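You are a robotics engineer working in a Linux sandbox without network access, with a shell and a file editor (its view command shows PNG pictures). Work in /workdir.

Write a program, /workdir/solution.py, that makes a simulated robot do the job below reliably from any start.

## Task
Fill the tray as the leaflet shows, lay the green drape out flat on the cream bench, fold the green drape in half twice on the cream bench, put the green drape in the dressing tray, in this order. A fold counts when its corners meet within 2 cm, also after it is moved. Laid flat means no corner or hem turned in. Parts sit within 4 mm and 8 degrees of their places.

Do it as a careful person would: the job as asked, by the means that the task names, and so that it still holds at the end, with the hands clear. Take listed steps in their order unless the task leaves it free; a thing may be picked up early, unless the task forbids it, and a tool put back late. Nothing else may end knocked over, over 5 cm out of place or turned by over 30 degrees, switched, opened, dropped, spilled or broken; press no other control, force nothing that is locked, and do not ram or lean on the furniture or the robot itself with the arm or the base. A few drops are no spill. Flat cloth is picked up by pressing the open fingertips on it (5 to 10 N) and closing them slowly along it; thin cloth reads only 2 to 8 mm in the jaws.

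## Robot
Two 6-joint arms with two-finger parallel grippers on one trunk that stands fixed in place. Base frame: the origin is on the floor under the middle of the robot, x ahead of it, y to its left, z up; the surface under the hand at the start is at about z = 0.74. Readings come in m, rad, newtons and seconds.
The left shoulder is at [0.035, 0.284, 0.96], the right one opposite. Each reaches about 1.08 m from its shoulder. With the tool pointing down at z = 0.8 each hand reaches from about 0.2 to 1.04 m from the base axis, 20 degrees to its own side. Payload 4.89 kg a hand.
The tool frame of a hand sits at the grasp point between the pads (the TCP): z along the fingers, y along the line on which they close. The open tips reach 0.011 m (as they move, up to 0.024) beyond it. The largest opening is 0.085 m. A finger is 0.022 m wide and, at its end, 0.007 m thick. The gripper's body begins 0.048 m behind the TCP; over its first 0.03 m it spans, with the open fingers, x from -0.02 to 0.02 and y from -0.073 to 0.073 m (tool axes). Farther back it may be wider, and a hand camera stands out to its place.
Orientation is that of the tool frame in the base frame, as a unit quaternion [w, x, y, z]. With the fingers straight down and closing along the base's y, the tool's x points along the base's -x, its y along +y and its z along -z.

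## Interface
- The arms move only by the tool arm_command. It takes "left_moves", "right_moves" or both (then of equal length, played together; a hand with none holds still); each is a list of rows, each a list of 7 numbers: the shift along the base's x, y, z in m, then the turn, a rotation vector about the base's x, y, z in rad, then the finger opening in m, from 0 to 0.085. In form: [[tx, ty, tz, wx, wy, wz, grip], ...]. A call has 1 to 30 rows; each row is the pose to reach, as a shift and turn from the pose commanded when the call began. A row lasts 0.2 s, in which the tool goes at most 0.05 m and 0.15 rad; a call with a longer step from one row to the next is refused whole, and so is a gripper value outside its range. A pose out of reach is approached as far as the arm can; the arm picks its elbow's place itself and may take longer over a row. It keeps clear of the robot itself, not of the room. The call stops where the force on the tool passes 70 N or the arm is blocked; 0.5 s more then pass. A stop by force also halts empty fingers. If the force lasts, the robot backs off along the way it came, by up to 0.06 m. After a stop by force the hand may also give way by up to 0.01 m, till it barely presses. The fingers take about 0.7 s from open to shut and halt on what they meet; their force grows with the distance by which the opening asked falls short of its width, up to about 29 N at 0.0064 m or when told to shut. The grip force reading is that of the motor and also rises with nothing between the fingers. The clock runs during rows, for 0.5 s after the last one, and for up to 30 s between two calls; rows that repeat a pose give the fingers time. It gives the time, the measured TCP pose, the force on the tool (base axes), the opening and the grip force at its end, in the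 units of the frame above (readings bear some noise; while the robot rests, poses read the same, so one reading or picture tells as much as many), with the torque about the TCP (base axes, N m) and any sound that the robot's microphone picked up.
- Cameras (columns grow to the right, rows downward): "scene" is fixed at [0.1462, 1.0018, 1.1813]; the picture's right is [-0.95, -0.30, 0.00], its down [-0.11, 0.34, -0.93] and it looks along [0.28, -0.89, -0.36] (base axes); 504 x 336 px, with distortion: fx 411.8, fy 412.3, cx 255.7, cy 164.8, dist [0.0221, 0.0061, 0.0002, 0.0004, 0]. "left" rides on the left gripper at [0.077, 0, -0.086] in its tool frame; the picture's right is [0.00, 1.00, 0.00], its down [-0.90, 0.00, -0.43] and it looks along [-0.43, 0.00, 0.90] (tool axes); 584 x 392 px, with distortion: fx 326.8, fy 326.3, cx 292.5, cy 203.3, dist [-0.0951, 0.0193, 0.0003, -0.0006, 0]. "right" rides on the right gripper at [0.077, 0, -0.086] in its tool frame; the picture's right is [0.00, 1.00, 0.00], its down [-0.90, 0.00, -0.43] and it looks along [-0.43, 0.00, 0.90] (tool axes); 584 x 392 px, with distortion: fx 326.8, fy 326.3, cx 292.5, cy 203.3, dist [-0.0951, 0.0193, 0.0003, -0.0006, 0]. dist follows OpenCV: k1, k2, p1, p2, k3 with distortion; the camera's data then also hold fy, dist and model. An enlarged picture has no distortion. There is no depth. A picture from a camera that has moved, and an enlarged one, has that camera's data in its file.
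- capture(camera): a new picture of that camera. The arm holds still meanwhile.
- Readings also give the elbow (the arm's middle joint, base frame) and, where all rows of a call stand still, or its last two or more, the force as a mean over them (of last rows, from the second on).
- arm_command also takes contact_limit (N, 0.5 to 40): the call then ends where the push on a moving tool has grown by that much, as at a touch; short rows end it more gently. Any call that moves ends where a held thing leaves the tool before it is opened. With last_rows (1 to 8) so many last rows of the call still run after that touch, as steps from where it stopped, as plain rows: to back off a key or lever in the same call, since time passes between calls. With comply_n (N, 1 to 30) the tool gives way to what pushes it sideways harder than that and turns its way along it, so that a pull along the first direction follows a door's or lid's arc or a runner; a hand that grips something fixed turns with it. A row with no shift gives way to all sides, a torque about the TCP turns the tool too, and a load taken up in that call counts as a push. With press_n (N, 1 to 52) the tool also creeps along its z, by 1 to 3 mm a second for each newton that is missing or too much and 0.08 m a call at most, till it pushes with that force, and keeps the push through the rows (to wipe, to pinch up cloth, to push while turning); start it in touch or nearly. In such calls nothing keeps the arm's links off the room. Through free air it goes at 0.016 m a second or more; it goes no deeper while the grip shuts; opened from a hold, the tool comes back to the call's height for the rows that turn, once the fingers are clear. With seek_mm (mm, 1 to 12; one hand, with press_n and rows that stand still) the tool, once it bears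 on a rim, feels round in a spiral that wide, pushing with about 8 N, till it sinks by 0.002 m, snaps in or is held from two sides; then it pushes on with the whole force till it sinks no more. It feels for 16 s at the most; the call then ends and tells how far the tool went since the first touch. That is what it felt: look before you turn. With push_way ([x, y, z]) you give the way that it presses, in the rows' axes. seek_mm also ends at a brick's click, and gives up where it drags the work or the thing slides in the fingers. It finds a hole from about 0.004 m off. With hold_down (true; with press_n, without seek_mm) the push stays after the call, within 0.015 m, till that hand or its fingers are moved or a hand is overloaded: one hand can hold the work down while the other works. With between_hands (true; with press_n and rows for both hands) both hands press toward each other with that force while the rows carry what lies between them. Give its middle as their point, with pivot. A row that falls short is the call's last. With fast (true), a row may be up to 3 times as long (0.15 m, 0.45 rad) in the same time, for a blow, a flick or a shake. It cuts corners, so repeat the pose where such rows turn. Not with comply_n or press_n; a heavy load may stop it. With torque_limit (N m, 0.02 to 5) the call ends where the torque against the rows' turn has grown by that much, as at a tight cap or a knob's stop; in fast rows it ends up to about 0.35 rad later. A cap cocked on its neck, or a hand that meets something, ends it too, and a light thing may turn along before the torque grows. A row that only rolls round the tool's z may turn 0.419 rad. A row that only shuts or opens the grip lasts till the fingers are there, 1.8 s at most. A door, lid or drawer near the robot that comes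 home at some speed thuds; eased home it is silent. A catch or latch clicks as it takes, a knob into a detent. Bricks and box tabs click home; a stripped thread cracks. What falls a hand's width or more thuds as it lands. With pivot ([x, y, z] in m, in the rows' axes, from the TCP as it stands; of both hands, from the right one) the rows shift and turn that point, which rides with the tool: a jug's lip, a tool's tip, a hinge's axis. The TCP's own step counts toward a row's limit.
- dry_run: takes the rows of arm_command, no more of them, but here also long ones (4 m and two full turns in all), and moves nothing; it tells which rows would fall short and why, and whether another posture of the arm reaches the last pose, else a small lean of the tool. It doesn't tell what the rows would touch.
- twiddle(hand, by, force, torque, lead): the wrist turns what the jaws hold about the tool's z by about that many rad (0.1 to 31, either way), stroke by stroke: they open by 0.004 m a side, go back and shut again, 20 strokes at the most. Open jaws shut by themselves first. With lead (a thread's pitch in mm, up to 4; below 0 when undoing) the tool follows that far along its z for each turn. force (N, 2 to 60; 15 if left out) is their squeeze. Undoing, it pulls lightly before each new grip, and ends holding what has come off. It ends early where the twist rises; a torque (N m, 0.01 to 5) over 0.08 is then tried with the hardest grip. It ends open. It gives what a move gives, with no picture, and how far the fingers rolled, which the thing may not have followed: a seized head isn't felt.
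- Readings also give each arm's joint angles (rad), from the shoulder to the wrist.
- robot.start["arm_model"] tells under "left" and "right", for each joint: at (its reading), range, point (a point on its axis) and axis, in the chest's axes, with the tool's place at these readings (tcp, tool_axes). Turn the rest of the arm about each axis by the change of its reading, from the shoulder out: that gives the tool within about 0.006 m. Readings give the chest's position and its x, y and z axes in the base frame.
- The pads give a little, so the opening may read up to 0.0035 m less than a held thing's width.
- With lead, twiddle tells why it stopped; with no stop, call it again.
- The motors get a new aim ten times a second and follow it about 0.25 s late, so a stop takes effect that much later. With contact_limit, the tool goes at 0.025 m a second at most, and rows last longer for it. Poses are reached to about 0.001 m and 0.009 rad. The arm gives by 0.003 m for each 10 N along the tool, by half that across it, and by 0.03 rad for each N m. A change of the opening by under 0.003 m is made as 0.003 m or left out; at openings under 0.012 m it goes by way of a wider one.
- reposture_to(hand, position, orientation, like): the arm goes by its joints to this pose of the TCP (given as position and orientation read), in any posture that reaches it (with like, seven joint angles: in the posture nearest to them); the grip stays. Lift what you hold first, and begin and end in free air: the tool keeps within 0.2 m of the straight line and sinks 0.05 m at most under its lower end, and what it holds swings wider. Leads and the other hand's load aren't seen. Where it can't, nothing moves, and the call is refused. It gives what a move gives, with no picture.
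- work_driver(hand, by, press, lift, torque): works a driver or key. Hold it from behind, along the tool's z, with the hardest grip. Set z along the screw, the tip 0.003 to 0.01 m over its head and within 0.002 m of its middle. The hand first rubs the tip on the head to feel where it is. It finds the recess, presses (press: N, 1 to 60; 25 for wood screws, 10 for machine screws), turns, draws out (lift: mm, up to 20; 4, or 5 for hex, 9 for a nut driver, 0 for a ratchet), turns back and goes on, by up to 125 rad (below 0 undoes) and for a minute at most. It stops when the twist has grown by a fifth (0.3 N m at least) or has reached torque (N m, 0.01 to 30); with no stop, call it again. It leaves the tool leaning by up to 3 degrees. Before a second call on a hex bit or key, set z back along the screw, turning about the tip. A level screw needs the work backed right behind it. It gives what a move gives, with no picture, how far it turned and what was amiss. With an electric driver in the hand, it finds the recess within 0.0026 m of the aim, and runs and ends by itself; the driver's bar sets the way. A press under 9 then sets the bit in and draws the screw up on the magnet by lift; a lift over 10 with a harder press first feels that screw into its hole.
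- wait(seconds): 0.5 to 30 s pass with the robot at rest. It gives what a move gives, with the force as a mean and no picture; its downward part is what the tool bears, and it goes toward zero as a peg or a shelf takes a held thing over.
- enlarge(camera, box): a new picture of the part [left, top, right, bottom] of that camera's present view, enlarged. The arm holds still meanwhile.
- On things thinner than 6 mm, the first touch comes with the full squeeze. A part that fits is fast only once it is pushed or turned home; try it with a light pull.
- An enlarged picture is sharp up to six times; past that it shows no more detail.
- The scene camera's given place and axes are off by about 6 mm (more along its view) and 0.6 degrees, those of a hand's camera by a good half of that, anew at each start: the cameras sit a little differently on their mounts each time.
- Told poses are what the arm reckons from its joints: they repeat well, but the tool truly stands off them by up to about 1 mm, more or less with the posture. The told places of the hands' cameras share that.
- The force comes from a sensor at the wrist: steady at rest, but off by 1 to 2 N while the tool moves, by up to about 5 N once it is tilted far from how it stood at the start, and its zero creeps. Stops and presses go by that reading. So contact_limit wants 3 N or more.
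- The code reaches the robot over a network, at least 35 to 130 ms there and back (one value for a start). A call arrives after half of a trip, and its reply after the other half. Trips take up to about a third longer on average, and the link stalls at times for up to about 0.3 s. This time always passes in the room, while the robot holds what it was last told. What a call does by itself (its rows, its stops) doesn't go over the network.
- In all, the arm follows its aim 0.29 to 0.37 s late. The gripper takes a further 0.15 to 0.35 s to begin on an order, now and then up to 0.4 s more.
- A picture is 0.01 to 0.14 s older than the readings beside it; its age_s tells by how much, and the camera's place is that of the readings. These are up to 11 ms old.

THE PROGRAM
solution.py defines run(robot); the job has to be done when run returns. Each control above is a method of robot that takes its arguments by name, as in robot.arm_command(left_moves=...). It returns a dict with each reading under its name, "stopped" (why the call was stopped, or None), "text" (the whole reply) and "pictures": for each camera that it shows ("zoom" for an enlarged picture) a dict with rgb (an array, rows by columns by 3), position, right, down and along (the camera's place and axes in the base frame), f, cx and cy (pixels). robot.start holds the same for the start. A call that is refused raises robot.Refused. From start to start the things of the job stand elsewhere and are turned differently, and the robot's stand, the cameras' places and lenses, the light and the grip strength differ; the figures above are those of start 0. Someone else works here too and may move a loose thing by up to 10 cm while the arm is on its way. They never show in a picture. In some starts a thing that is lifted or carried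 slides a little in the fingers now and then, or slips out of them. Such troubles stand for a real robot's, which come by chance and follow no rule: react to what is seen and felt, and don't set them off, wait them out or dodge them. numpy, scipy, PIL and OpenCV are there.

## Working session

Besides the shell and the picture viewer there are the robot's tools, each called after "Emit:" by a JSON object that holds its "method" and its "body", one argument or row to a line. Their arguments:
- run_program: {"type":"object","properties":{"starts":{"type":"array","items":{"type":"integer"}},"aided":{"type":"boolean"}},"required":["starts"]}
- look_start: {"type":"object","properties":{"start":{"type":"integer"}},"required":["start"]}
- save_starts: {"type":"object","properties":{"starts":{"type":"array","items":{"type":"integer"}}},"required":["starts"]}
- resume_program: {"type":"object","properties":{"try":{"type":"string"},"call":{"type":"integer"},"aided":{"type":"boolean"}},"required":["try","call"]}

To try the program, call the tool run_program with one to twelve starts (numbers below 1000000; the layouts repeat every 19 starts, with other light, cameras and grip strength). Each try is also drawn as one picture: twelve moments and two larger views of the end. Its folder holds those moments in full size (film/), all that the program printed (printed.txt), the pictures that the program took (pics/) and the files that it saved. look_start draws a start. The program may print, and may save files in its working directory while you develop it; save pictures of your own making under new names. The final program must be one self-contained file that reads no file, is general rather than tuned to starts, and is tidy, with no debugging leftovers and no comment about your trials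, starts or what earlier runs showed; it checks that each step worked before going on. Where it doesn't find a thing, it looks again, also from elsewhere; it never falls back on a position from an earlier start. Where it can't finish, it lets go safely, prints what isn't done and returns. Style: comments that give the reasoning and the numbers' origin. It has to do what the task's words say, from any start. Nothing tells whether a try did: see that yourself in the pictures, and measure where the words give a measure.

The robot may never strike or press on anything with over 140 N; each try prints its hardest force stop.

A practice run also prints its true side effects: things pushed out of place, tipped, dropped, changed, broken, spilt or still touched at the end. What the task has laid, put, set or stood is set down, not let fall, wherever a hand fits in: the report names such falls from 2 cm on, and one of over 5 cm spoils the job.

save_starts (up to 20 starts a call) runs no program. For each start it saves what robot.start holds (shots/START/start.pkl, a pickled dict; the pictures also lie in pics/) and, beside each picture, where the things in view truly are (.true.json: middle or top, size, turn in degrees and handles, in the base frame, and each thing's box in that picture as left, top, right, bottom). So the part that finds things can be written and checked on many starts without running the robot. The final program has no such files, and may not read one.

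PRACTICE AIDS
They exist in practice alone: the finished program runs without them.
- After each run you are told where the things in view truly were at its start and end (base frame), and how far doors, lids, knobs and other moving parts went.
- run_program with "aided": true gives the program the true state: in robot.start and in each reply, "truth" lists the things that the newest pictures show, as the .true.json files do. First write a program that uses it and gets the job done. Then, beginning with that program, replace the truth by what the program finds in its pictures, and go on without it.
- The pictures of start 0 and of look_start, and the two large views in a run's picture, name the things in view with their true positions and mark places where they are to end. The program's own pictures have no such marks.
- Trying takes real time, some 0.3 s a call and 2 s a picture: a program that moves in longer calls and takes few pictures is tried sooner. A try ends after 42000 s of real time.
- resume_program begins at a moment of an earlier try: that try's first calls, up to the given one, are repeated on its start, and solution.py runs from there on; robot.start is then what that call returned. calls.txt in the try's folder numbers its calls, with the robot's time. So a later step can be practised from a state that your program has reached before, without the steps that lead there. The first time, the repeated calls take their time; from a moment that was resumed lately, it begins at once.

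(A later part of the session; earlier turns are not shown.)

```bash
cd /workdir && cat src/50_drape.py
```

```text
# ---------------------------------------------------------------- handling the drape

HOLDS_CLOTH = 0.0012        # one layer reads about 0.0025 in the jaws, none reads 0
ROUNDS = 60                 # of looking and handling; the whole usually takes about ten
# Openings that mean a sound grip. Less is a layer short; over 0.014 is a ridge jammed crosswise.
ANY_LAYERS, ONE_LAYER, TWO_LAYERS = (0.0017, 0.014), (0.0017, 0.0033), (0.003, 0.014)
SHARP_RIDGE = (0.0017, 0.004)       # of one layer; a thicker one is rolled over, and lopsided
FOLDED = ('halved', 'quartered', 'packed')


class Draper:
    """Spreads, folds and packs the drape.

    The cloth keeps a crease where it is bent right back, and it slides badly. So it is always
    lifted clear and then drawn on, trailing on the side on which it leaves the fingers."""

    def __init__(self, bench):
        self.bench, self.arms = bench, bench.arms
        self.misses = 0         # tries that failed since the last good grip
        self.stage = 'heap'     # then 'kite', 'open' and the FOLDED ones, or else 'misfolded'
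        self.areas = []         # how open it has come in each round since the last fresh start
        self.curl_limit = 0.008
        self.press = {}         # how the fingertips are being pressed on the cloth
        self.let_go_at = None   # where the right hand last left a corner

    # -- looking

    def patch(self, picture):
        front, y = self.bench.front, self.bench.tray.middle[1]
        # The bench ends 0.835 left of the tray's middle; the scrubs beyond it are greenish too.
        z = BENCH + {'halved': 0.004, 'quartered': 0.006, 'packed': 0.01}.get(self.stage, 0.002)
        return Patch(picture, (front - 0.08, y - 0.25), (front + 0.7, y + 0.87), z, 0.001)

    def view(self):
        """The drape's whole outline, seen from above by the nearer hand."""
        self.arms.rise(HANDS, HOVER)
        in_tray = self.stage == 'packed'
        self.bench.park('left' if in_tray else 'right')
        eye, earlier = self.bench.eyes['right' if in_tray else 'left'], None
        place = np.array([self.bench.front, self.bench.tray.middle[1]])
        place += (0.15, 0.06) if in_tray else (0.05, 0.4)
        for shift in ((0, 0), (0.05, 0), (-0.06, 0), (0.1, -0.2), (0.1, 0.15)):
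            picture = eye.look_from(place + shift, 1.3)
            if not eye.bench_tint.any():
                eye.learn_cast(picture)
            patch = self.patch(picture)
            if earlier:
                patch.complete(earlier)
            earlier = patch
            try:
                outline = Outline(patch)
            except Snag:
                continue
            if outline.whole:
                return outline
            place[1] = (outline.points[:, 1].min() + outline.points[:, 1].max()) / 2
        raise Snag('the drape is not to be seen whole')

    def learn_left_camera(self):
        """Seen from one point at several yaws, the drape must come out at the same place."""
        eye, middle, sightings = self.bench.eyes['left'], self.view().middle, []
        for yaw in (45, -30, -105):
            picture = eye.look_from(middle - [0.05, 0], 1.26, yaw, pitch=-20)
            outline = Outline(self.patch(picture))
            if outline.whole:
                sightings.append((picture, [0], outline.middle[None]))
        if len(sightings) < 2 or np.ptp([s[2] for s in sightings], axis=0).max() > 0.025:
            raise Snag('the views of the drape disagree')
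        eye.learn_mount(sightings, np.zeros((1, 2)), CLOTH)

    def still_there(self, hand, outline, xy):
        """Whether the hand, hovering over that place, sees the border where it was."""
        patch = self.bench.eyes[hand].look().around(xy, 0.08, CLOTH, 0.001)
        green = is_green(patch).astype(np.uint8)
        from_border = sum(cv2.distanceTransform(m, cv2.DIST_L2, 3) for m in (green, 1 - green))
        where = patch.index(outline.points[distance(outline.points, outline.at(outline.nearest(xy))) < 0.03])
        seen = patch.seen[where]
        return seen.sum() < 5 or np.median(from_border[where][seen]) * patch.pixel < 0.016

    def close_up(self, xy, aside, height, yaw, pitch):
        """The corner at xy, seen by the right hand from that far to its left."""
        eye, z, half = self.bench.eyes['right'], self.bench.tray.ground(xy) + 0.002, 0.04
        picture = eye.look_from(xy + [0, aside], BENCH + height, yaw, pitch)
        return CloseUp(eye.enlarge(picture, xy, half, z), xy, half, z)

    def curl(self, outline):
        """How high the flat drape's near left corner stands, which will lie on top of the packet."""
        self.bench.park('left')
        xy = outline.tips()[3]
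        low = self.close_up(xy, -0.45, 0.3, 90, 25)
        return (low.tip(110) - xy)[1] / (low.slope - 0.5)       # the outline was seen at a slope of 0.5

    def mismatch(self, outline):
        """How far apart the packet's four corners are, at the most.

        The top one shows from the left, where it seems to shift by its height; those that
        stick out show from above, and the lowest one from the right."""
        self.bench.park('left')
        views = [self.close_up(outline.tips()[0], aside, 0.25, -90, pitch)
                 for aside, pitch in ((0.25, 0), (0.11, 0), (0, -15), (-0.18, -45))]
        corners = [np.vstack([view.steps, view.tip(225)]) for view in views]
        flat, steep = views[:2]
        height = (flat.tip(250) - steep.tip(250))[1] / (flat.slope - steep.slope)
        return np.linalg.norm([np.ptp(np.vstack(corners)[:, 0]), np.ptp(corners[2][:, 1]), height])

    def is_neat(self, outline):
        """Whether the drape lies as it should at this stage; before the first fold, quite flat."""
        if self.stage == 'halved':
            return outline.is_box((0.183, 0.204), (0.372, 0.41), 0.012)
        if self.stage == 'packed':
            self.bench.find_tray()
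            if any(self.bench.tray.ground(xy) != TRAY_FLOOR for xy in outline.tips()):
                return False
        if self.stage in FOLDED:
            # The job allows 0.02; the close-ups measure to about 1 mm.
            return outline.is_box((0.18, 0.215), (0.18, 0.22), 0.016) and self.mismatch(outline) < 0.019
        # Shear stays in the cloth and sets the halves off; the fold itself adds some -3 mm.
        if not (outline.is_box((0.378, 0.41), (0.366, 0.41), 0.0115) and -0.002 < outline.shear() < 0.008):
            return False
        # Each round brings another corner to the near left, but all four may be curled.
        self.curl_limit += 0.001
        return self.curl(outline) < self.curl_limit

    # -- taking hold

    def level_ground(self, xy):
        """Whether a fingertip there stands on the bench, or on the tray's free floor."""
        tray = self.bench.tray
        inside = tray.gap(xy) < -0.02 and xy[1] > tray.middle[1] - 0.045       # clear of the parts
        return xy[0] > self.bench.front + 0.002 and (tray.gap(xy) > 0.013 or inside)

    def pinch_pose(self, hand, xy, yaw, pitch=0):
        """Fingertips on the cloth at xy, or None if out of reach.

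        Both tips must bear, so the hand may only pitch; past 35 degrees its camera would touch."""
        tips = xy + np.outer([-0.03, 0, 0.03], toward(yaw + 90))
        if not all(map(self.level_ground, tips)):
            return None
        for p in sorted(range(-35, 36), key=lambda p: abs(p - pitch)):
            target = by_tips(pose(xy, BENCH, yaw, p * toward(yaw)))
            if p * np.sign(pitch) >= abs(pitch) and reachable(hand, changed(target, rise=0.05), 0.004):
                return target
        return None

    def approach(self, targets, opening):
        return {hand: [changed(p, rise=0.11, grip=opening), changed(p, rise=0.05, grip=opening),
                       changed(p, rise=0.01, grip=opening)] for hand, p in targets.items()}

    def possible(self, targets, *hang):
        """Whether the hands can pinch there and then, if its figures are given, hang the cloth."""
        if any(p is None for p in targets.values()):
            return False
        paths = self.approach(targets, 0.05)
        if hang:
            for hand, path in self.hang_paths(targets, *hang).items():
                paths[hand] += [tips_at(hand, p) for p in path]
        return self.arms.can(paths)

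    def touch_down(self, outline, targets, opening, force, hands):
        """Bring the hands over their places, and set the open fingertips of these on the cloth."""
        paths = self.approach(targets, opening)
        self.arms.move({hand: path[:2] for hand, path in paths.items()})
        if not all(self.still_there(hand, outline, fingertips(p)[:2]) for hand, p in targets.items()):
            raise Snag('the drape has moved')
        free = {hand: self.arms.load(hand) for hand in hands}
        self.arms.move({hand: paths[hand][2:] for hand in hands}, step=0.02, contact_limit=12)
        self.press = {'press_n': force, 'push_way': [0, 0, -1]}
        self.level(free, opening)

    def level(self, free, opening):
        """Press, and roll each hand till its wrist feels both fingertips bear."""
        roll = dict.fromkeys(free, 0)
        for rows in (5, 2, 2, 2, 2, 2):
            self.arms.move({hand: [self.arms.aim[hand]] * rows for hand in free}, **self.press)
            rolled, bearing = {}, True
            for hand in free:
                p, (force, torque) = self.arms.aim[hand], self.arms.load(hand) - free[hand]
                torque -= np.cross(attitude(p).apply([0, 0, TIP]), force * [1, 1, 0])
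                lever = torque[:2] @ toward(p[YAW]) / max(force[2], 1)
                if force[2] < 4:
                    bearing = False
                elif abs(lever) > 0.2 * opening:
                    side = np.sign(lever)       # the finger that bears; halve the step on overshoot
                    size = abs(roll[hand]) or 1
                    roll[hand] = side * size * (0.5 if side * roll[hand] < 0 else 1)
                    tip = [0, side * (opening / 2 + 0.003), TIP]
                    rolled[hand] = [changed(tilted_about(p, roll[hand] * toward(p[YAW] + 90), tip),
                                            rise=0.0005)]
            if rolled:
                self.arms.move(rolled)
            elif bearing:
                return

    def check_grip(self, readings, low=None):
        """Unless each hand's opening is in its range, let go, after going down to the poses `low`."""
        if not all(least <= self.arms.width(hand) < most for hand, (least, most) in readings.items()):
            low = low or {hand: self.arms.aim[hand] for hand in readings}
            self.arms.move({hand: [changed(p, rise=0.004)] for hand, p in low.items()}, step=0.02)
            self.release(low)
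            raise Snag('the fingers did not take the cloth as they should')

    def pinch(self, outline, targets, readings, light=False):
        """Press the open fingertips on the cloth and close them slowly along it.

        `readings` names the hands that pinch. A light, short pinch mostly takes the top layer only."""
        opening, force = (0.042, 6) if light else (0.046, 8.5)
        # How a ridge buckles depends on the opening, so it is varied after a miss.
        self.touch_down(outline, targets, opening + (0, 0.004, -0.003)[self.misses % 3], force, readings)
        self.arms.grip(readings, 0, rows=12, **self.press)
        self.arms.grip(readings, 0)
        self.check_grip(readings)

    def pinch_double(self, outline, targets):
        """Take both layers of the halved drape along its short middle line.

        At the open hems a pinch would leave the under layer behind. So the left hand pinches
        across the crease, which ties the layers together, and lifts them into a tent; the right
        hand closes on the tent's ridge without pressing."""
        aim, near = self.arms.aim, targets['right']
        self.pinch(outline, targets, {'left': ANY_LAYERS})
        # The ridge swings up about its near end, so its far end comes 9 mm nearer.
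        nearer = aim['left'][:2] + 0.009 * unit(near[:2] - aim['left'][:2])
        self.arms.go('left', changed(aim['left'], nearer, rise=0.055), step=0.006)
        self.check_grip({'left': TWO_LAYERS}, {'left': targets['left']})
        self.arms.go('right', changed(near, rise=0.03, grip=0.05), changed(near, rise=0.005, grip=0.036),
                     step=0.01)
        for opening in (0.018, 0):      # such rows take seconds each, and a call must not last long
            self.arms.grip(['right'], opening, rows=3)
        # Lifted slowly, the fingers have time to follow the ridge as its foot narrows.
        self.arms.go('right', changed(near, rise=0.014), step=0.002)
        self.arms.move({hand: [changed(p, rise=0.045)] for hand, p in targets.items()}, step=0.008)
        self.check_grip(dict.fromkeys(HANDS, TWO_LAYERS), targets)

    def release(self, hands, opening=0.05):
        self.arms.grip(hands, opening, rows=3)
        self.arms.move({hand: [changed(self.arms.aim[hand], rise=0.07)] for hand in hands})

    # -- laying down

    def carry(self, paths, step=0.03):
        """Move the fingertips, with the cloth in them, through these poses."""
        self.misses, self.stage = 0, 'heap'     # which it will be, should it slip on the way
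        self.arms.move({h: [tips_at(h, p) for p in paths[h]] for h in paths}, step, HOLDS_CLOTH)

    def hang_paths(self, grasps, right_xy, drop, slack=0, twists=None):
        """The fingertips' way up, till they stand side by side with the right ones at right_xy.

        Each wrist turns with the line between the hands, or by its own twist."""
        start = {hand: at_tips(grasps[hand]) for hand in HANDS}
        line = start['left'][:2] - start['right'][:2]
        span, turn = np.linalg.norm(line) - slack, 90 - heading(line)
        twists = twists or dict.fromkeys(HANDS, turn)
        first, last = start['right'][:2] + line / 2, np.add(right_xy, [0, span / 2])
        low, high = BENCH + min(drop + 0.04, 0.24), BENCH + drop + 0.04
        paths = {hand: [] for hand in HANDS}
        for t in np.linspace(0, 1, 2 + int(abs(turn) / 25)):
            for hand, side in zip(HANDS, (0.5, -0.5)):
                xy = first + (last - first) * t + side * span * turned(unit(line), turn * t)
                paths[hand].append(pose(xy, low + (high - low) * min(1, 1.5 * t),
                                        start[hand][YAW] + twists[hand] * t,
                                        turned(start[hand][TILT], twists[hand] * t)))
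        return paths

    def hang(self, *figures):
        """Lift the cloth clear with both hands. Gives the fingertip poses."""
        paths = self.hang_paths(self.arms.aim, *figures)
        self.carry(paths, step=0.035)
        return {hand: path[-1] for hand, path in paths.items()}

    def pull_taut(self, hung):
        """The left hand draws away till it feels the pull, or a whole hem's length is reached."""
< truncated lines 274-288 >
...0, lead=0):
        """Draw the hanging cloth up over the bench's front edge, which smooths it, and let go."""
        front = self.bench.front
        self.follow(hung, [(front - 0.025, 0, BENCH + 0.06), (front + 0.04, 0, BENCH + 0.04),
                           (end - 0.03, aside, BENCH + 0.03), (end, aside, BENCH + height)], lead)
        self.release(HANDS)

    def lane(self):
        """Where the right hand starts and ends a full length: beside the tray, within its reach."""
        front, y = self.bench.front, self.bench.tray.middle[1] + 0.265
        roomy = reachable('right', pose((front + 0.41, y + 0.03), BENCH + 0.06, tilt=(20, 11)))
        # The hanging hem swings by 0.025 and must miss the bench; at 0.315 the wrists near the trunk.
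        begin = max(front - 0.055, 0.315)
        return np.array([begin, y + 0.03 * roomy]), front + 0.39 + 0.02 * roomy

    # -- spreading

    def lay_kite(self, outline):
        """Hung by one corner, the drape falls into a kite with the opposite corner at its tip."""
        corners = [c.index for c in ranked(outline, outline.corners())]
        for i in corners[self.misses // 2:] + list(range(0, len(outline.points), 25)):
            inward = heading(outline.inward(i))
            # It will trail toward -122 degrees; the wrist must have room to turn with it.
            turn = (-122 - inward + 210) % 360 - 210
            for yaw in (inward, wrapped(inward + 180)):
                target = self.pinch_pose('left', outline.at(i) + 0.033 * outline.inward(i), yaw)
                if -150 < min(yaw, yaw + turn) <= max(yaw, yaw + turn) < 125 \
                        and self.possible({'left': target}):
                    self.pinch(outline, {'left': target}, {'left': ANY_LAYERS}, light=True)
                    return self.trail(yaw + turn)
        raise Snag('the drape cannot be taken anywhere')

    def trail(self, yaw):
        """Lay what hangs from the left hand along the bench, its tip toward the tray.

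        The hand comes down at a flat angle at first, or the tip would roll under."""
        start = at_tips(self.arms.aim['left'])
        foot = np.array([self.bench.front + 0.06, self.bench.tray.middle[1] + 0.185])
        hang = pose(foot, BENCH + 0.54, yaw)
        self.carry({'left': [changed(start, z=max(start[2], BENCH + 0.25)), hang]}, step=0.04)
        short = max(0, self.clearance(foot) - 0.04)
        self.carry({'left': [pose(foot + along * toward(58), BENCH + z, yaw) for along, z in (
            (0, 0.54 - short), (0.26, 0.45 - short), (0.37, 0.37 - short),
            (0.69 - short, 0.06), (0.72 - short, 0.012))]}, step=0.035)
        self.release(['left'])
        self.stage, self.areas = 'kite', []

    def clearance(self, foot):
        """How high over that place the hanging cloth ends, from how much bench shows under it."""
        back, height, most = 0.38, 0.3, 0.63
        picture = self.bench.eyes['right'].look_from(foot + [0.03, -back], BENCH + height, 90, pitch=25)
        patch = Patch(picture, foot - [0.2, 0.1], foot + [0.2, most], BENCH, 0.003)
        green = cv2.morphologyEx(is_green(patch).astype(np.uint8), cv2.MORPH_OPEN, np.ones((3, 3)))
        beyond = (patch.xy[green > 0, 1] - foot[1]).min(initial=most)
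        return height * beyond / (beyond + back)

    def holds(self, outline, right, left):
        """Ways to pinch the border at two of its points: the poses, and each wrist's later turn.

        The cloth buckles best along its weave, so the fingers close along a hem or square to it
        where they can, and only else across the corner."""
        def hold(hand, i, inset, ends, yaw, pitch=0, inward=None):
            """`ends` is the heading of the way into the cloth once it is laid; `yaw`, the hand's then."""
            way = outline.inward(i, 20 if inset > 0.028 else 12)
            turn = (ends - heading(way if inward is None else inward) + 90) % 360 - 90
            return self.pinch_pose(hand, outline.at(i) + inset * way, yaw - turn, pitch), turn

        if self.stage != 'open':
            # The hands stand close, so their wrists lean apart. The hem at the tip shows the weave.
            weave = outline.inward(right + 22)
            inset = 0.017 if self.stage == 'kite' else 0.026       # the top layer may lie short
            ways = [(hold('right', right - 18, inset, 180, 90, pitch, weave),
                     hold('left', left, 0.036, 180, 90, -pitch, weave)) for pitch in (12, 22)]
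            ways += [(hold('right', right, 0.033, 135, 135, pitch), hold('left', left, 0.03, 180, -45, pitch))
                     for pitch in (12, 24, 34)]
        else:
            rights = [hold('right', right + 16, 0.014, 180, 0), hold('right', right, 0.033, 135, 135),
                      hold('right', right, 0.033, 135, -45)]
            # At the end of its reach the left hand has to stand a little askew to the hem.
            square = [hold('left', left - 16, 0.014, 180, skew) for skew in (0, 10, 20)]
            lefts = [min(square, key=lambda way: way[0] is None), hold('left', left, 0.033, 225, 45)]
            ways = [(r, l) for r in rights for l in lefts]
        first = (0, 0, 2, 3)[self.misses % 4]       # two misses speak against that way
        for (right, right_turn), (left, left_turn) in ways[first:] + ways[:first]:
            yield {'right': right, 'left': left}, {'right': right_turn, 'left': left_turn}

    def pairs(self, outline):
        """Pairs of border points, for the right and the left hand, by which to hang the drape."""
        corners = outline.corners()

        def corner_near(i):
            close = [c.index for c in corners if distance(c.xy, outline.at(i)) < 0.045]
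            return min(close, key=lambda k: distance(outline.at(k), outline.at(i)), default=i)

        def along(start, sense, span):
            steps = start + sense * np.arange(len(outline.points))
            return steps[np.argmax(distance(outline.at(steps), outline.at(start)) > span)]

        if self.stage != 'open':
            tip = corner_near(int(np.argmin(outline.points @ toward(58))))
            spans = np.roll((0.19, 0.16, 0.23), -self.misses) if self.stage == 'kite' else (0.16,)
            return [(tip, along(tip, 1, span)) for span in spans]
        known = corner_near(outline.nearest(self.let_go_at + 0.033 * toward(-45)))
        square = [c for c in corners if is_square(c)]
        side = [c.index for c in square if 0.22 < distance(c.xy, outline.at(known)) < 0.42
                and -40 < heading(outline.at(known) - c.xy) < 50]
        side.sort(key=lambda i: (known - i) % len(outline.points))
        side.append(corner_near(int(np.argmin(outline.points @ toward(45)))))
        any_hem = [(a.index, b.index) for a, b in zip(square, square[1:] + square[:1])
                   if 0.3 < distance(a.xy, b.xy) < 0.42 and abs(heading(b.xy - a.xy)) < 100]
        return [(i, known) for i in side if distance(outline.at(i), outline.at(known)) > 0.22] + any_hem

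    def lay_by_two(self, outline):
        """Hang the drape from both hands and lay it out. False if there is no such hold.

        The hem under the right hand then hangs free and comes to lie on the right, so that the
        next round can take both of its corners."""
        (begin, end), area = self.lane(), outline.area / SIDE ** 2
        drop, aside = (SIDE, 0) if self.stage == 'open' else (0.46, 0.05)
        # Which hands must take the top layer alone, or they would hold what is to fall open.
        if self.stage == 'misfolded':
            single = HANDS if area < 0.35 else ['right']
        else:
            single = [] if self.misses > 1 or area > 0.6 else ['left' if self.stage == 'kite' else 'right']
        readings = {hand: ONE_LAYER if hand in single else ANY_LAYERS for hand in HANDS}
        for right, left in self.pairs(outline):
            for targets, twists in self.holds(outline, right, left):
                figures = begin + [0, aside], drop, 0.025, twists
                if self.possible(targets, *figures):
                    self.pinch(outline, targets, readings, light=area < 0.6)
                    hung = self.hang(*figures)
                    self.pull_taut(hung)
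                    self.draw_on(hung, end, 0.011, -aside)
                    self.stage, self.let_go_at = 'open', np.array([end, begin[1]])
                    return True
        return False

    def spread(self, outline):
        """One round toward a flat drape."""
        if self.stage in FOLDED:
            self.stage, self.misses, self.areas = 'misfolded', 0, []
        elif not self.misses:
            self.areas.append(outline.area / SIDE ** 2)
        # Corners that leave it doubled, and no more open, three times over were no true ones.
        stuck = len(self.areas) > 3 and max(self.areas[-3:]) < min(self.areas[-4] + 0.05, 0.85)
        stuck |= len(self.areas) > 1 and self.areas[-1] < 0.4       # two corners are caught up
        if self.stage == 'heap' or stuck or self.misses > 3 or not self.lay_by_two(outline):
            self.stage = 'heap'
            self.lay_kite(outline)

    def put_down(self):
        """After a mishap: lay whatever is still held on the bench, and open the hands."""
        holding = [h for h in HANDS if self.arms.aim[h][GRIP] < 0.001 < self.arms.width(h)]
        if not holding:
            return
        for hand in set(HANDS) - set(holding):
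            self.arms.grip([hand], 0.05)
            self.bench.park(hand)
        if holding == ['left']:
            return self.trail(np.clip(self.arms.aim['left'][YAW], -140, 90))
        x = np.mean([self.arms.aim[h][0] for h in holding]) - self.bench.front
        self.arms.rise(holding, BENCH + 0.5)
        self.arms.move({h: [changed(self.arms.aim[h], self.arms.aim[h][:2] + [ahead - x, 0], BENCH + z)
                            for ahead, z in ((0.08, 0.54), (0.22, 0.42), (0.32, 0.06))] for h in holding})
        self.release(holding)

    # -- folding

    def fold_across(self, outline):
        """Lifted by its middle line, the drape hangs in two equal halves."""
        right, left = outline.middle_line(0, 1, 2, 3)
        across = unit(left - right)
        targets = {'left': self.pinch_pose('left', left - 0.017 * across, heading(across) - 180),
                   'right': self.pinch_pose('right', right + 0.017 * across, heading(across))}
        figures = self.lane()[0], SIDE / 2
        if not self.possible(targets, *figures):
            return self.spread(outline)
        self.pinch(outline, targets, dict.fromkeys(HANDS, SHARP_RIDGE))
        self.draw_on(self.hang(*figures), self.bench.front + 0.215, 0.011)
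        self.stage = 'halved'

    def fold_along(self, outline):
        """The same with the short middle line; the hands lean apart to fit one behind the other."""
        near, far = outline.middle_line(0, 3, 1, 2)
        along, figures = unit(far - near), (self.lane()[0], SIDE / 2)
        for pitch in (12, 20, 28):
            targets = {'left': self.pinch_pose('left', far - 0.007 * along, heading(along), -pitch),
                       'right': self.pinch_pose('right', near + 0.024 * along, heading(along), pitch)}
            if self.possible(targets, *figures):
                self.pinch_double(outline, targets)
                # The right hand has the deeper bite of the ridge, so the left one leads.
                self.draw_on(self.hang(*figures), self.bench.front + 0.21, 0.014, lead=0.012)
                self.stage = 'quartered'
                return
        self.spread(outline)

    def scoop(self, outline):
        """Take the folded drape by its far edge.

        A pinch on top would leave the lowest of four layers behind. So one finger presses on
        the packet, hard enough to hold all four, while the other turns the edge up against it."""
        _, far_right, far_left, _ = outline.box()
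        across, opening, depth, thickness = unit(far_left - far_right), 0.05, 0.033, 0.005
        outward = turned(across, -90)
        ends = {'left': (far_left - 0.032 * across, heading(across) - 180),
                'right': (far_right + 0.022 * across, heading(across))}

        def roll(width):
            """The outer finger slides on the bench up to the edge, and rises 6 mm as it pushes it."""
            lower = thickness - 0.006 * np.clip((depth - 0.001 - width) / 0.009, 0, 1)
            return np.degrees(np.arcsin(lower / (max(width, 0.016) + 0.007)))

        self.touch_down(outline, {
            hand: by_tips(pose(xy + (opening / 2 - depth) * outward, BENCH + 0.004, yaw,
                               -roll(opening) * outward))
            for hand, (xy, yaw) in ends.items()}, opening, 14, HANDS)
        paths = {}
        for hand, side in zip(HANDS, (-1, 1)):
            start, paths[hand] = self.arms.aim[hand], []
            for width in [*np.linspace(opening, 0, 14)[1:], 0]:
                p = changed(start, start[:2] - outward * (opening - max(width, 0.006)) / 2, grip=width)
                paths[hand].append(tilted_about(p, (roll(opening) - roll(width)) * outward,
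                                                [0, side * (width / 2 + 0.003), TIP]))
        self.arms.move(paths, **self.press)
        self.arms.grip(HANDS, 0)
        # On the right the inner layers are loose: they are missed below that range, and jammed above.
        self.check_grip({'left': (0.0036, 0.016), 'right': (0.0045, 0.0105)})

    def pack(self, outline):
        self.bench.find_tray()
        self.scoop(outline)
        span = distance(*[at_tips(self.arms.aim[hand])[:2] for hand in HANDS])
        rim, y = self.bench.tray.at(DRAPE_PLACE) - [TRAY_HALF[0], 0]
        hung = self.hang((rim - 0.02, y - span / 2), SIDE / 2)
        # The hands swing round the tray's front rim, against which the packet leans.
        arc = [(rim, TRAY_TOP) + 0.14 * toward(angle) for angle in (110, 80, 55, 35, 15)]
        arc += [(rim + 0.175, TRAY_TOP + 0.013), (rim + 0.205, TRAY_FLOOR + 0.014)]
        self.follow(hung, [(x, 0, z) for x, z in arc])
        self.release(HANDS, 0.06)
        self.stage = 'packed'

    # -- the whole

    def work(self):
        """Look, judge the last step by the outline, and go on; or else spread the drape anew.

        True once it lies neatly in the tray."""
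        for _ in range(ROUNDS):
            try:
                self.put_down()
                outline = self.view()
                if self.misses > 2 or not self.is_neat(outline):
                    self.spread(outline)
                elif self.stage == 'packed':
                    return True
                elif self.stage == 'quartered':
                    self.pack(outline)
                elif self.stage == 'halved':
                    self.fold_along(outline)
                else:
                    self.fold_across(outline)
            except Snag as snag:
                print('Trying again:', snag)
                self.misses += 1
        return False
```

```bash
cd /workdir && sed -n 270,292p src/50_drape.py && cat src/90_run.py && cat src/40_outline.py
```

```text
        return {hand: path[-1] for hand, path in paths.items()}

    def pull_taut(self, hung):
        """The left hand draws away till it feels the pull, or a whole hem's length is reached."""
        left, most = self.arms.aim['left'], SIDE - 0.035 - hung['left'][1] + hung['right'][1]
        if most > 0:
            self.arms.go('left', changed(left, left[:2] + [0, most]), step=0.005, contact_limit=3,
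                         hold=HOLDS_CLOTH)
            hung['left'][1] += self.arms.aim['left'][1] - left[1] - 0.005

    def follow(self, hung, profile, lead=0):
        """Both hands go through these (x, shift along y, z) side by side.

        The left one leads by that much: ahead, and also upward while the cloth still hangs."""
        self.carry({hand: [changed(hung[hand], (x + ahead, hung[hand][1] + y),
                                   z + ahead * np.interp(z - BENCH, (0.03, 0.06), (0, 1)))
                           for x, y, z in profile] for hand, ahead in (('left', lead), ('right', 0))})

    def draw_on(self, hung, end, height, aside=0, lead=0):
        """Draw the hanging cloth up over the bench's front edge, which smooths it, and let go."""
        front = self.bench.front
        self.follow(hung, [(front - 0.025, 0, BENCH + 0.06), (front + 0.04, 0, BENCH + 0.04),
                           (end - 0.03, aside, BENCH + 0.03), (end, aside, BENCH + height)], lead)


# ---------------------------------------------------------------- the job

def persist(tries, step, *args):
    """Whether the step worked within so many tries."""
    for _ in range(tries):
        try:
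            step(*args)
            return True
        except Snag as snag:
            print('Trying again:', snag)
    return False


def run(robot):
    bench = Bench(robot)
    if not persist(4, bench.get_bearings):
        print('Nothing is done: the tray was not found.')
        return
    filler, draper = Filler(bench), Draper(bench)
    for part in PARTS:
        if not persist(8, filler.place, part):
            persist(2, filler.put_back)
    persist(3, draper.learn_left_camera)
    packed = draper.work()
    persist(2, draper.put_down)
    persist(2, filler.check)
    for hand in HANDS:
        persist(2, bench.park, hand)
    undone = [f'the {part.name} is not in its place' for part in PARTS if part not in filler.placed]
    undone += [] if packed else ['the drape does not lie folded in the tray']
    print('Not done: ' + '; '.join(undone) if undone else 'The tray is filled and holds the folded drape.')


# ---------------------------------------------------------------- seeing the drape

SIDE = 0.39                 # the drape is a square of this side
CLOTH = BENCH + 0.002

# `ahead` and `behind` are the straight edges that leave a corner anticlockwise and clockwise,
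# as vectors; `blunt` is how far the cloth falls short of the point where they would meet.
Corner = namedtuple('Corner', 'index xy angle blunt ahead behind')


def is_green(patch):
    return (patch.tint[..., 0] < -0.23) & (patch.tint[..., 1] < 0.3) & patch.seen


def fit_line(points):
    middle = points.mean(0)
    return middle, np.linalg.svd(points - middle, full_matrices=False)[2][0]


def crossing(a, b):
    along = np.linalg.lstsq(np.array([a[1], -b[1]]).T, b[0] - a[0], rcond=None)[0]
    return a[0] + along[0] * a[1]


class Outline:
    """The drape's border as seen from above, anticlockwise, with a point every 2 mm."""

    STEP = 0.002

    def __init__(self, patch):
        mask = cv2.morphologyEx(is_green(patch).astype(np.uint8), cv2.MORPH_OPEN, np.ones((3, 3)))
        blobs = patch.outlines(mask)
        self.area = cv2.contourArea(blobs[0].astype(np.float32)) if blobs else 0
        if self.area < 0.008:
            raise Snag('the drape is not to be seen')
        self.patch = patch
        raw = gaussian_filter1d(blobs[0], 1.5, axis=0, mode='wrap')
        raw = np.vstack([raw, raw[:1]])
        length = np.r_[0, np.cumsum(distance(raw[1:], raw[:-1]))]
        steps = np.arange(0, length[-1], self.STEP)
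        self.points = np.stack([np.interp(steps, length, raw[:, k]) for k in (0, 1)], -1)
        view = cv2.erode(patch.seen.astype(np.uint8), np.ones((7, 7)), borderValue=0)
        self.whole = bool(view[patch.index(blobs[0])].all())
        moments = cv2.moments(self.points.astype(np.float32))
        self.middle = np.array([moments['m10'], moments['m01']]) / moments['m00']

    def at(self, i):
        return self.points[np.asarray(i) % len(self.points)]

    def straight(self, i, sense):
        """For how many points the border runs on straight from point i. Hems are a bit wavy."""
        for count in range(8, len(self.points) // 2):
            run = self.at(i + sense * np.arange(2, count + 1))
            off = off_segment(run, run[0], run[-1])
            if off.max() > 0.002 + 0.015 * count * self.STEP:
                tail = max(count - 16, 0)
                return 2 + tail + int(off[tail:].argmax()) if off.argmax() >= tail else count
        return len(self.points) // 2

    def corners(self):
        """All the places where the border turns by roughly a right angle."""
        index = np.arange(len(self.points))
        turn = wrapped(heading((self.at(index + 12) - self.points).T)
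                       - heading((self.points - self.at(index - 12)).T))
        found = []
        for i in index[(turn > 55) & (turn == maximum_filter1d(turn, 21, mode='wrap'))]:
            counts = {sense: self.straight(i, sense) for sense in (1, -1)}
            lines = [fit_line(self.at(i + sense * np.arange(3, np.clip(count, 10, 28))))
                     for sense, count in counts.items()]
            xy = crossing(*lines)
            if distance(xy, self.points[i]) < 0.02:
                angle = (heading(lines[1][0] - xy) - heading(lines[0][0] - xy)) % 360
                found.append(Corner(i, xy, angle, distance(self.points, xy).min(),
                                    *[self.at(i + s * count) - xy for s, count in counts.items()]))
        return found

    def nearest(self, xy):
        return int(distance(self.points, xy).argmin())

    def inward(self, i, reach=20):
        """The way into the cloth at point i; at a corner, its bisector."""
        return turned(unit(self.at(i + reach) - self.at(i - reach)), 90)

    def roughness(self, xy):
        """How much the shade varies around a place: little where the cloth lies smooth."""
        shade = np.log(self.patch.rgb[..., 1] + 4)[distance(self.patch.xy, xy) < 0.02]
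        return shade.std()

    def box(self):
        """The corners of the four-sided figure that fits the border, from near right on."""
        rough = cv2.boxPoints(cv2.minAreaRect(self.points.astype(np.float32))).astype(float)
        rough = np.array(sorted(rough, key=lambda xy: heading(xy - rough.mean(0))))
        lines = []
        for a, b in zip(rough, np.roll(rough, -1, 0)):
            near = self.points[off_segment(self.points, a + (b - a) * 0.2, b - (b - a) * 0.2) < 0.025]
            if len(near) < 10:
                return rough
            lines.append(fit_line(near))
        return np.array([crossing(lines[i - 1], lines[i]) for i in range(4)])

    def tips(self):
        """The cloth's own corners, in the same order. Hems bulge, so they differ from the box's."""
        box = self.box()
        return np.array([self.points[np.argmax(self.points @ (xy - box.mean(0)))] for xy in box])

    def middle_line(self, *corners):
        """From the middle between the first two of these corners to that between the other two."""
        a, b = self.tips()[list(corners)].reshape(2, 2, 2).mean(1)
        line = a, unit(b - a)
        return [crossing(line, fit_line(self.points[distance(self.points, self.at(self.nearest(xy))) < 0.03]))
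                for xy in (a, b)]

    def shear(self):
        """How far the near side is shifted to the left of the far side."""
        near_right, far_right, far_left, near_left = self.tips()
        across = unit(far_left + near_left - far_right - near_right)
        return (near_right + near_left - far_right - far_left) @ across / 2

    def sides(self):
        """The lengths of the right, far, left and near side."""
        box = self.box()
        return distance(box, np.roll(box, -1, 0))

    def flaw(self):
        """How far the border and its four-sided figure stray from each other, at the most."""
        box = self.box()
        stray = np.min([off_segment(self.points, box[i - 1], box[i]) for i in range(4)], 0)
        return max(stray.max(), *(distance(self.points, corner).min() for corner in box))

    def is_box(self, depth, width, flaw):
        """Whether it is a neat rectangle; depth (along x) and width are each (least, most)."""
        sides = self.sides()
        return (depth[0] < sides[::2].min() and sides[::2].max() < depth[1]
                and width[0] < sides[1::2].min() and sides[1::2].max() < width[1] and self.flaw() < flaw)


class CloseUp:
    """The border around one corner of the drape in an enlarged picture, with a point every 0.2 mm."""

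    def __init__(self, picture, xy, half, z):
        patch = picture.around(xy, half, z, 0.0002)
        green = is_green(patch)
        if green.mean() < 0.02:
            raise Snag('the corner of the drape is not where it was')
        # 1 on the cloth and about 0 beside it.
        share = gaussian_filter(patch.tint[..., 0], 1) / np.median(patch.tint[green, 0])
        points = gaussian_filter1d(patch.outlines(green & (share > 0.5))[0], 1.5, axis=0, mode='wrap')
        turn = wrapped(heading((np.roll(points, -6, 0) - points).T) - heading((points - np.roll(points, 6, 0)).T))
        view = cv2.erode(patch.seen.astype(np.uint8), np.ones((21, 21)), borderValue=0)
        inside = view[patch.index(points)] > 0
        # The tray's steel mirrors the cloth, but blurred: beside a true border the green ends at once.
        crisp = minimum_filter(share, 9)[patch.index(points)] < 0.36
        self.points = points[inside]
        self.steps = points[inside & crisp & (turn > 45) & (turn == maximum_filter1d(turn, 13, mode='wrap'))]
        if not len(self.points):
            raise Snag('the corner of the drape is not where it was')
        origin, _ = picture.place()
        # What stands higher than z seems shifted along y by this much for each metre.
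        self.slope = (xy[1] - origin[1]) / (origin[2] - z)

    def tip(self, way):
        return self.points[np.argmax(self.points @ toward(way))]


def is_square(corner):
    return abs(corner.angle - 90) < 22 and corner.blunt < 0.007


def bisector(corner):
    return unit(unit(corner.ahead) + unit(corner.behind))


def ranked(outline, corners):
    """True corners of the cloth first: they are square, sharp, straight-edged and smooth.

    Of these, one that points to the near right is the easiest to take."""
    def doubt(c):
        shorter = min(np.linalg.norm(c.ahead), np.linalg.norm(c.behind), 0.06)
        return (abs(c.angle - 90) / 20 + c.blunt / 0.002 - shorter / 0.04
                + outline.roughness(c.xy + 0.03 * bisector(c)) / 0.1 - 1.5 * bisector(c) @ toward(45))
    return sorted(corners, key=doubt)
```

```bash
cd /workdir && cat src/10_core.py
```

```text
"""Fill the dressing tray, spread the green drape, fold it twice and put it in the tray.

Everything is found with the two hand cameras; the scene camera stands too far off.
Lengths are in metres, angles in degrees, places in the robot's base frame.
"""
import re
from collections import namedtuple

import cv2
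import numpy as np
from scipy.ndimage import (gaussian_filter, gaussian_filter1d, maximum_filter, maximum_filter1d,
                           minimum_filter)
from scipy.optimize import least_squares
from scipy.signal import fftconvolve
from scipy.spatial.transform import Rotation

HANDS = ('left', 'right')
BENCH = 0.74                # height of the bench top
OPEN = 0.085                # widest opening of the fingers
TIP = 0.023                 # the nearly shut fingertips reach this far beyond the TCP
HALF_FINGER = 0.011
CAMERA = np.array([0.077, 0, -0.086])       # a hand camera's place in the tool frame


class Snag(Exception):
    """A step did not go as planned: look again and try anew."""


# ---------------------------------------------------------------- geometry

def unit(v):
    return np.asarray(v, float) / np.linalg.norm(v)


def heading(v):
    return np.degrees(np.arctan2(v[1], v[0]))


def toward(angle):
    return np.array([np.cos(np.radians(angle)), np.sin(np.radians(angle))])


def turned(v, angle):
    c, s = toward(angle)
    return np.asarray(v, float) @ np.array([[c, s], [-s, c]])


def distance(a, b):
    return np.linalg.norm(np.subtract(a, b), axis=-1)


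def wrapped(angle):
    return (angle + 180) % 360 - 180


def off_segment(points, a, b):
    """How far points lie from the stretch between a and b."""
    along = np.clip((points - a) @ (b - a) / max((b - a) @ (b - a), 1e-9), 0, 1)
    return distance(points, a + np.multiply.outer(along, b - a))


# A pose is [x, y, z, yaw, tilt x, tilt y, opening]. At yaw 0 the fingers close along y and
# the camera is on the robot's side; the tilt is the way in which the fingertips lean.
# Blending these numbers never turns the wrist the long way round, past its stop.
YAW, TILT, GRIP = 3, slice(4, 6), 6
FINGERS_DOWN = Rotation.from_quat([0, 1, 0, 0])


def pose(xy, z, yaw=0, tilt=(0, 0), grip=0):
    return np.array([xy[0], xy[1], z, yaw, tilt[0], tilt[1], grip], float)


def changed(p, xy=None, z=None, rise=0, grip=None):
    return pose(p[:2] if xy is None else xy, (p[2] if z is None else z) + rise, p[YAW], p[TILT],
                p[GRIP] if grip is None else grip)


def attitude(p):
    lean = Rotation.from_rotvec(np.radians([p[5], -p[4], 0]))
    return lean * Rotation.from_euler('z', p[YAW], degrees=True) * FINGERS_DOWN


# From the arm model: each arm's first axis, 0.242 from the TCP back to the wrist, and the
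# wrist's two offsets. Upper arm and forearm span 0.817; 0.80 keeps the elbow a little bent.
ARM_BASE = {'left': np.array([0.06, 0.42, 0.96]), 'right': np.array([0.06, -0.42, 0.96])}


def reachable(hand, p, spare=0):
    fingers = attitude(p).apply([0, 0, 1])
    wrist = p[:3] - 0.242 * fingers - ARM_BASE[hand]
    aside = np.degrees(np.arcsin(min(1, 0.134 / np.hypot(*wrist[:2]))))
    normal = np.append(toward(heading(wrist) + 90 + (aside if hand == 'left' else -aside)), 0)
    span = wrist + 0.1 * unit(np.cross(normal, fingers))
    return np.linalg.norm(span - normal * (span @ normal)) < 0.80 - spare


def leaned(hand, p):
    """The pose, with the fingers leaning outward as far as the reach demands."""
    outward = unit(p[:2] - ARM_BASE[hand][:2])
    for lean in range(0, 71, 2):
        q = pose(p, p[2], p[YAW], p[TILT] + lean * outward, p[GRIP])
        if reachable(hand, q):
            return q
    raise Snag(f'{np.round(p[:3], 2)} is out of reach of the {hand} hand')


def fingertips(p):
    """Where the fingertips meet a level top: from 10 degrees of pitch on, with one edge only."""
    axes = attitude(p)
    edge = np.clip(-axes.apply([1, 0, 0])[2] / np.sin(np.radians(10)), -1, 1)
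    return p[:3] + axes.apply([edge * HALF_FINGER, 0, TIP])


def by_tips(p):
    """The pose that has its fingertips where p has its TCP."""
    q = p.copy()
    q[:3] += p[:3] - fingertips(p)
    return q


def tilted_about(p, tilt, point):
    """The pose with that much more tilt, turned about a point given in the tool frame."""
    q = p.copy()
    q[TILT] += tilt
    q[:3] += attitude(p).apply(point) - attitude(q).apply(point)
    return q


def at_tips(p):
    """The pose with the middle of its fingertips, at the height of their lowest edge, for the TCP."""
    return changed(p, p[:3] + attitude(p).apply([0, 0, TIP]), fingertips(p)[2])


def tips_at(hand, p):
    """The reverse, leaning as far as the reach demands, and with the wrist clear of the trunk."""
    p = p.copy()
    p[4] = min(p[4], np.degrees((p[0] - 0.335) / 0.265))
    p[TILT] = leaned(hand, 2 * p - at_tips(p))[TILT]
    return 2 * p - at_tips(p)


# ---------------------------------------------------------------- the arms

class Arms:
    """Moves the hands through absolute poses and keeps the latest readings."""

    def __init__(self, robot):
        self.robot = robot
        self.state = robot.start
        self.aim = {hand: self.measured(hand) for hand in HANDS}

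    def width(self, hand):
        return self.state[hand + '_grip_width']

    def load(self, hand):
        return np.array([self.state[hand + '_ft_force'], self.state[hand + '_ft_torque']])

    def measured(self, hand):
        w, *vector = self.state[hand + '_orientation']
        axes = Rotation.from_quat([*vector, w])
        fingers = axes.apply([0, 0, 1])
        tilt = np.degrees(np.arccos(np.clip(-fingers[2], -1, 1))) * toward(heading(fingers))
        upright = (attitude(pose((0, 0), 0, 0, tilt)) * FINGERS_DOWN.inv()).inv() * axes
        place = self.state[hand + '_position']
        return pose(place, place[2], heading(upright.apply([-1, 0, 0])), tilt,
                    min(OPEN, self.width(hand)))

    def _rows(self, paths, step, turn=0.14):
        """Cut the legs of the paths, which run in step, into rows that the robot accepts."""
        legs = np.array([[self.aim[h]] + [leaned(h, p) for p in paths[h]] for h in paths])
        rows = []
        for a, b in zip(legs.swapaxes(0, 1), legs.swapaxes(0, 1)[1:]):
            swing = np.radians(np.linalg.norm((b - a)[:, YAW:GRIP], axis=1).max())
            count = max(distance(a[:, :3], b[:, :3]).max() / step, swing / turn, 1)
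            rows += list(np.linspace(a, b, int(np.ceil(count - 1e-6)) + 1)[1:])
        return np.array(rows)

    def _relative(self, hands, rows):
        moves = {}
        for i, hand in enumerate(hands):
            now = self.aim[hand]
            moves[hand + '_moves'] = [
                [*(p[:3] - now[:3]).tolist(),
                 *(attitude(p) * attitude(now).inv()).as_rotvec().tolist(),
                 float(np.clip(p[GRIP], 0, OPEN))] for p in rows[:, i]]
        return moves

    def can(self, paths):
        """Whether the arms can follow these paths without meeting a stop or each other."""
        try:
            rows = self._rows(paths, step=0.3, turn=0.8)
            return 'short' not in self.robot.dry_run(**self._relative(paths, rows))['text']
        except (Snag, self.robot.Refused):
            return False

    def move(self, paths, step=0.045, hold=None, **options):
        """Follow the paths, `step` a row. True if a touch (contact_limit) ended the move.

        `hold` is the least opening that still means that the load is in the fingers."""
        rows = self._rows(paths, step)
        while len(rows):
            part, rows = rows[:30], rows[30:]
            try:
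                self.state = self.robot.arm_command(**self._relative(paths, part), **options)
            except self.robot.Refused as refusal:
                self._step_back(paths)
                raise Snag(f'a move was refused: {refusal}')
            stop = self.state['stopped']
            short = re.search(r'out of reach.*?row (\d+)', self.state['text'])
            for i, hand in enumerate(paths):
                self.aim[hand] = part[int(short[1]) - 1 if short else -1, i].copy()
                if not short:
                    self._settle(hand, bool(stop) or 'press_n' in options)
            if short:
                self._step_back(paths)
                raise Snag('an arm cannot get there')
            if hold is not None and min(map(self.width, paths)) < hold:
                raise Snag('the load slipped out of the fingers')
            if stop and 'left the tool' in stop:
                # Cloth that settles in the jaws is taken for a lost load: carry on from there.
                done = int(re.search(r'row (\d+)', stop)[1])
                rest = np.concatenate([part[min(done, len(part) - 1):], rows])
                rows = self._rows({h: rest[:, i] for i, h in enumerate(paths)}, 0.045)
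            elif stop and 'contact_limit' in options and re.search('as was asked|its limit', stop):
                return True
            elif stop and 'seek_mm' not in options:
                raise Snag('the arm was stopped: ' + stop)
        return False

    def _settle(self, hand, interrupted):
        """After a stop or a press the robot aims at where it is, not at the last row."""
        aim, real = self.aim[hand], self.measured(hand)
        if interrupted or distance(aim[:3], real[:3]) > 0.0015:
            aim[:3] = real[:3]
        if (attitude(aim) * attitude(real).inv()).magnitude() > 0.012:
            aim[:GRIP] = real[:GRIP]

    def _step_back(self, hands):
        """Bring an aim that is out of reach back to where the hand is."""
        back = np.array([[changed(self.measured(h), grip=self.aim[h][GRIP]) for h in hands]])
        self.state = self.robot.arm_command(**self._relative(hands, back), fast=True)
        self.aim.update(zip(hands, back[0]))

    def go(self, hand, *poses, **options):
        return self.move({hand: poses}, **options)

    def rise(self, hands, height, **options):
        """Straight up to at least that height."""
        low = [h for h in hands if self.aim[h][2] < height - 0.002]
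        if low:
            self.move({h: [changed(self.aim[h], z=height)] for h in low}, **options)

    def grip(self, hands, opening, rows=1, **options):
        self.move({h: [changed(self.aim[h], grip=g)
                       for g in np.linspace(self.aim[h][GRIP], opening, rows + 1)[1:]]
                   for h in hands}, **options)


# ---------------------------------------------------------------- the cameras

class Patch:
    """A picture laid onto a level plane; its first axis runs along x, its second along y."""

    def __init__(self, picture, low, high, z, pixel):
        self.low, self.pixel = np.asarray(low, float), pixel
        axes = [np.arange(a, b, pixel) for a, b in zip(low, high)]
        self.xy = np.stack(np.meshgrid(*axes, indexing='ij'), -1)
        where = picture.pixels(self.xy, z).astype(np.float32)
        self.rgb = cv2.remap(picture.rgb, where, None, cv2.INTER_LINEAR)
        self.seen = cv2.remap(picture.clear, where, None, cv2.INTER_NEAREST) > 0
        # Red and blue against green, as logarithms: shade leaves them nearly as they are, and
        # taking away the bench's own values removes the colour cast. The 4 tames dark noise.
        logs = np.log(self.rgb + 4)
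        self.tint = logs[..., ::2] - logs[..., 1:2] - picture.eye.bench_tint

    def complete(self, other):
        """Fill in what was hidden from another picture of the same area."""
        hidden = ~self.seen
        for mine, theirs in ((self.rgb, other.rgb), (self.tint, other.tint), (self.seen, other.seen)):
            mine[hidden] = theirs[hidden]

    def index(self, xy):
        return tuple(np.clip(np.int32(np.round((xy - self.low) / self.pixel)), 0,
                             np.subtract(self.seen.shape, 1)).T)

    def like(self, colour):
        """1 where the colour (tint, and its spread) is seen, falling to 0 elsewhere."""
        tint, spread = colour
        return np.exp(-np.sum(((self.tint - tint) / spread) ** 4, -1)) * self.seen

    def outlines(self, mask):
        """The borders of a mask's blobs, largest first, each running anticlockwise."""
        found, _ = cv2.findContours(mask.astype(np.uint8), cv2.RETR_EXTERNAL, cv2.CHAIN_APPROX_NONE)
        found = sorted(found, key=cv2.contourArea, reverse=True)
        return [self.low + c[:, 0, ::-1] * self.pixel for c in found]


class Picture:
    def __init__(self, eye, shot):
        self.eye, self.shot = eye, {'fy': shot['f'], 'dist': [0] * 5, **shot}
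        self.rgb = cv2.GaussianBlur(shot['rgb'].astype(np.float32), (0, 0), 0.6)
        self.clear = np.ones(self.rgb.shape[:2], np.uint8)

    def blank_fingers(self, opening):
        """Leave out the robot's own fingers, a little generously."""
        # Columns (from the middle) and rows of one finger; its tip moves 1.3 px for each mm of opening.
        inner = 1325 * opening - 8
        finger = np.array([[inner, 246], [inner + 50, 246], [inner + 125, 325], [320, 345],
                           [320, 400], [inner + 15, 400], [inner, 320]])
        for side in (-1, 1):
            cv2.fillPoly(self.clear, [np.int32(finger * [side, 1] + [self.shot['cx'], 0])], 0)

    def place(self, mount=None):
        """The camera's true place and axes, given its error (turn, shift) on the mount."""
        mount = self.eye.mount if mount is None else mount
        axes = np.array([self.shot[k] for k in ('right', 'down', 'along')], float)
        return (self.shot['position'] + mount[3:] @ axes,
                Rotation.from_rotvec(mount[:3]).as_matrix() @ axes)

    def pixels(self, xy, z, mount=None):
        origin, axes = self.place(mount)
        local = (xy - origin[:2]) @ axes[:, :2].T + (z - origin[2]) * axes[:, 2]
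        x, y = np.clip(np.moveaxis(local[..., :2] / np.maximum(local[..., 2:], 1e-3), -1, 0), -2, 2)
        k1, k2, p1, p2, k3 = self.shot['dist']
        r2 = x * x + y * y
        radial = 1 + r2 * (k1 + r2 * (k2 + r2 * k3))
        u = x * radial + 2 * p1 * x * y + p2 * (r2 + 2 * x * x)
        v = y * radial + 2 * p2 * x * y + p1 * (r2 + 2 * y * y)
        return np.stack([self.shot['f'] * u + self.shot['cx'],
                         self.shot['fy'] * v + self.shot['cy']], -1)

    def around(self, xy, half, z, pixel):
        return Patch(self, np.subtract(xy, half), np.add(xy, half), z, pixel)


class Eye:
    """A hand's camera, with what has been learnt of its mount and its colour cast."""

    def __init__(self, arms, hand):
        self.arms, self.hand = arms, hand
        self.mount = np.zeros(6)
        self.bench_tint = np.zeros(2)

    def look(self):
        picture = Picture(self, self.arms.robot.capture(camera=self.hand)['pictures'][self.hand])
        picture.blank_fingers(self.arms.width(self.hand))
        return picture

    def enlarge(self, picture, xy, half, z):
        """That square of the picture just taken, in full detail."""
        corners = picture.pixels(xy + half * np.array([[-1, -1], [-1, 1], [1, -1], [1, 1]]), z)
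        box = np.clip([corners.min(0), corners.max(0)], 0, picture.rgb.shape[1::-1])
        if np.ptp(box, axis=0).min() < 20:
            raise Snag('the place to be looked at is out of view')
        reply = self.arms.robot.enlarge(camera=self.hand, box=np.int32(box).ravel().tolist())
        return Picture(self, reply['pictures']['zoom'])

    def look_from(self, xy, z, yaw=0, pitch=0):
        """Take the camera to that place, with the fingers open, and look."""
        p = pose(xy, z, yaw, pitch * toward(yaw), OPEN)
        p[:3] -= attitude(p).apply(CAMERA)
        self.arms.go(self.hand, p)
        return self.look()

    def look_at(self, xy, aside=(0, 0)):
        """A close picture from above, or from that much aside, with the fingers out of the way."""
        height = 0.28
        return self.look_from(xy + aside, BENCH + height, pitch=-15 - np.degrees(aside[0] / height))

    def learn_cast(self, picture):
        """The bench fills a good third of the space where it can stand, and is the yellowest there."""
        self.bench_tint = np.zeros(2)
        patch = Patch(picture, (0.56, -0.47), (1.0, 0.5), BENCH, 0.005)
        tint = patch.tint[patch.seen]
        yellow = tint[:, 0] - tint[:, 1]
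        self.bench_tint = np.median(tint[np.abs(yellow - np.percentile(yellow, 85)) < 0.08], 0)

    def learn_mount(self, sightings, pattern, z):
        """Fit the mount to a rigid pattern that was seen from several sides.

        Each sighting is (picture, indices into the pattern, where they seemed to be).
        Gives the pattern's place and turn."""
        seen = [(pic, pattern[which], pic.pixels(xy, z)) for pic, which, xy in sightings]
        # The mount is off by about 0.35 degrees and 3.5 mm; a sighting by 0.3 px.
        doubt = np.array([0.006] * 3 + [0.0035] * 3 + [1, 1, 45])
        first = np.r_[np.zeros(6), np.mean(sightings[0][2] - seen[0][1], 0), 0]

        def misfit(v):
            errors = [pic.pixels(v[6:8] + turned(points, v[8]), z, v[:6]) - at
                      for pic, points, at in seen]
            return np.r_[np.concatenate(errors).ravel() / 0.3, (v - first) / doubt]

        fit = least_squares(misfit, first, x_scale=doubt, loss='soft_l1', f_scale=2)
        self.mount = fit.x[:6]
        return fit.x[6:8], fit.x[8]


def band_pass(image, fine, coarse):
    image = image.astype(np.float32)
    return cv2.GaussianBlur(image, (0, 0), fine) - cv2.GaussianBlur(image, (0, 0), coarse)


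def match_round(picture, guess, z, radius, depth, leeway, feature, hollow=False):
    """Find an upright cylinder, or a hole, whose top is at height z, to a fraction of a mm.

    Its outline as seen from this camera is matched to the edges of feature(patch).
    Gives its centre and the step that the feature makes across the outline."""
    pixel, half = 0.0003, radius + 0.014
    origin, _ = picture.place()
    grid = picture.around(guess, half, z, pixel).xy
    discs = []
    for below in np.linspace(0, depth, 6):
        shrink = (origin[2] - z) / (origin[2] - z + below)
        discs.append(distance(grid, origin[:2] + (guess - origin[:2]) * shrink) < radius * shrink)
    # A hole shows its wall, and its floor where top and bottom overlap; a solid shows its side.
    shape = discs[0] * (0.4 + 0.6 * discs[-1]) if hollow else np.any(discs, 0)
    kernel = band_pass(shape, 2, 6)
    patch = picture.around(guess, half + leeway, z, pixel)
    score = cv2.matchTemplate(feature(patch).astype(np.float32), kernel, cv2.TM_CCORR)
    best = np.unravel_index(score.argmax(), score.shape)
    return patch.xy[best] + half, score.max() / np.sum(kernel * shape)
```

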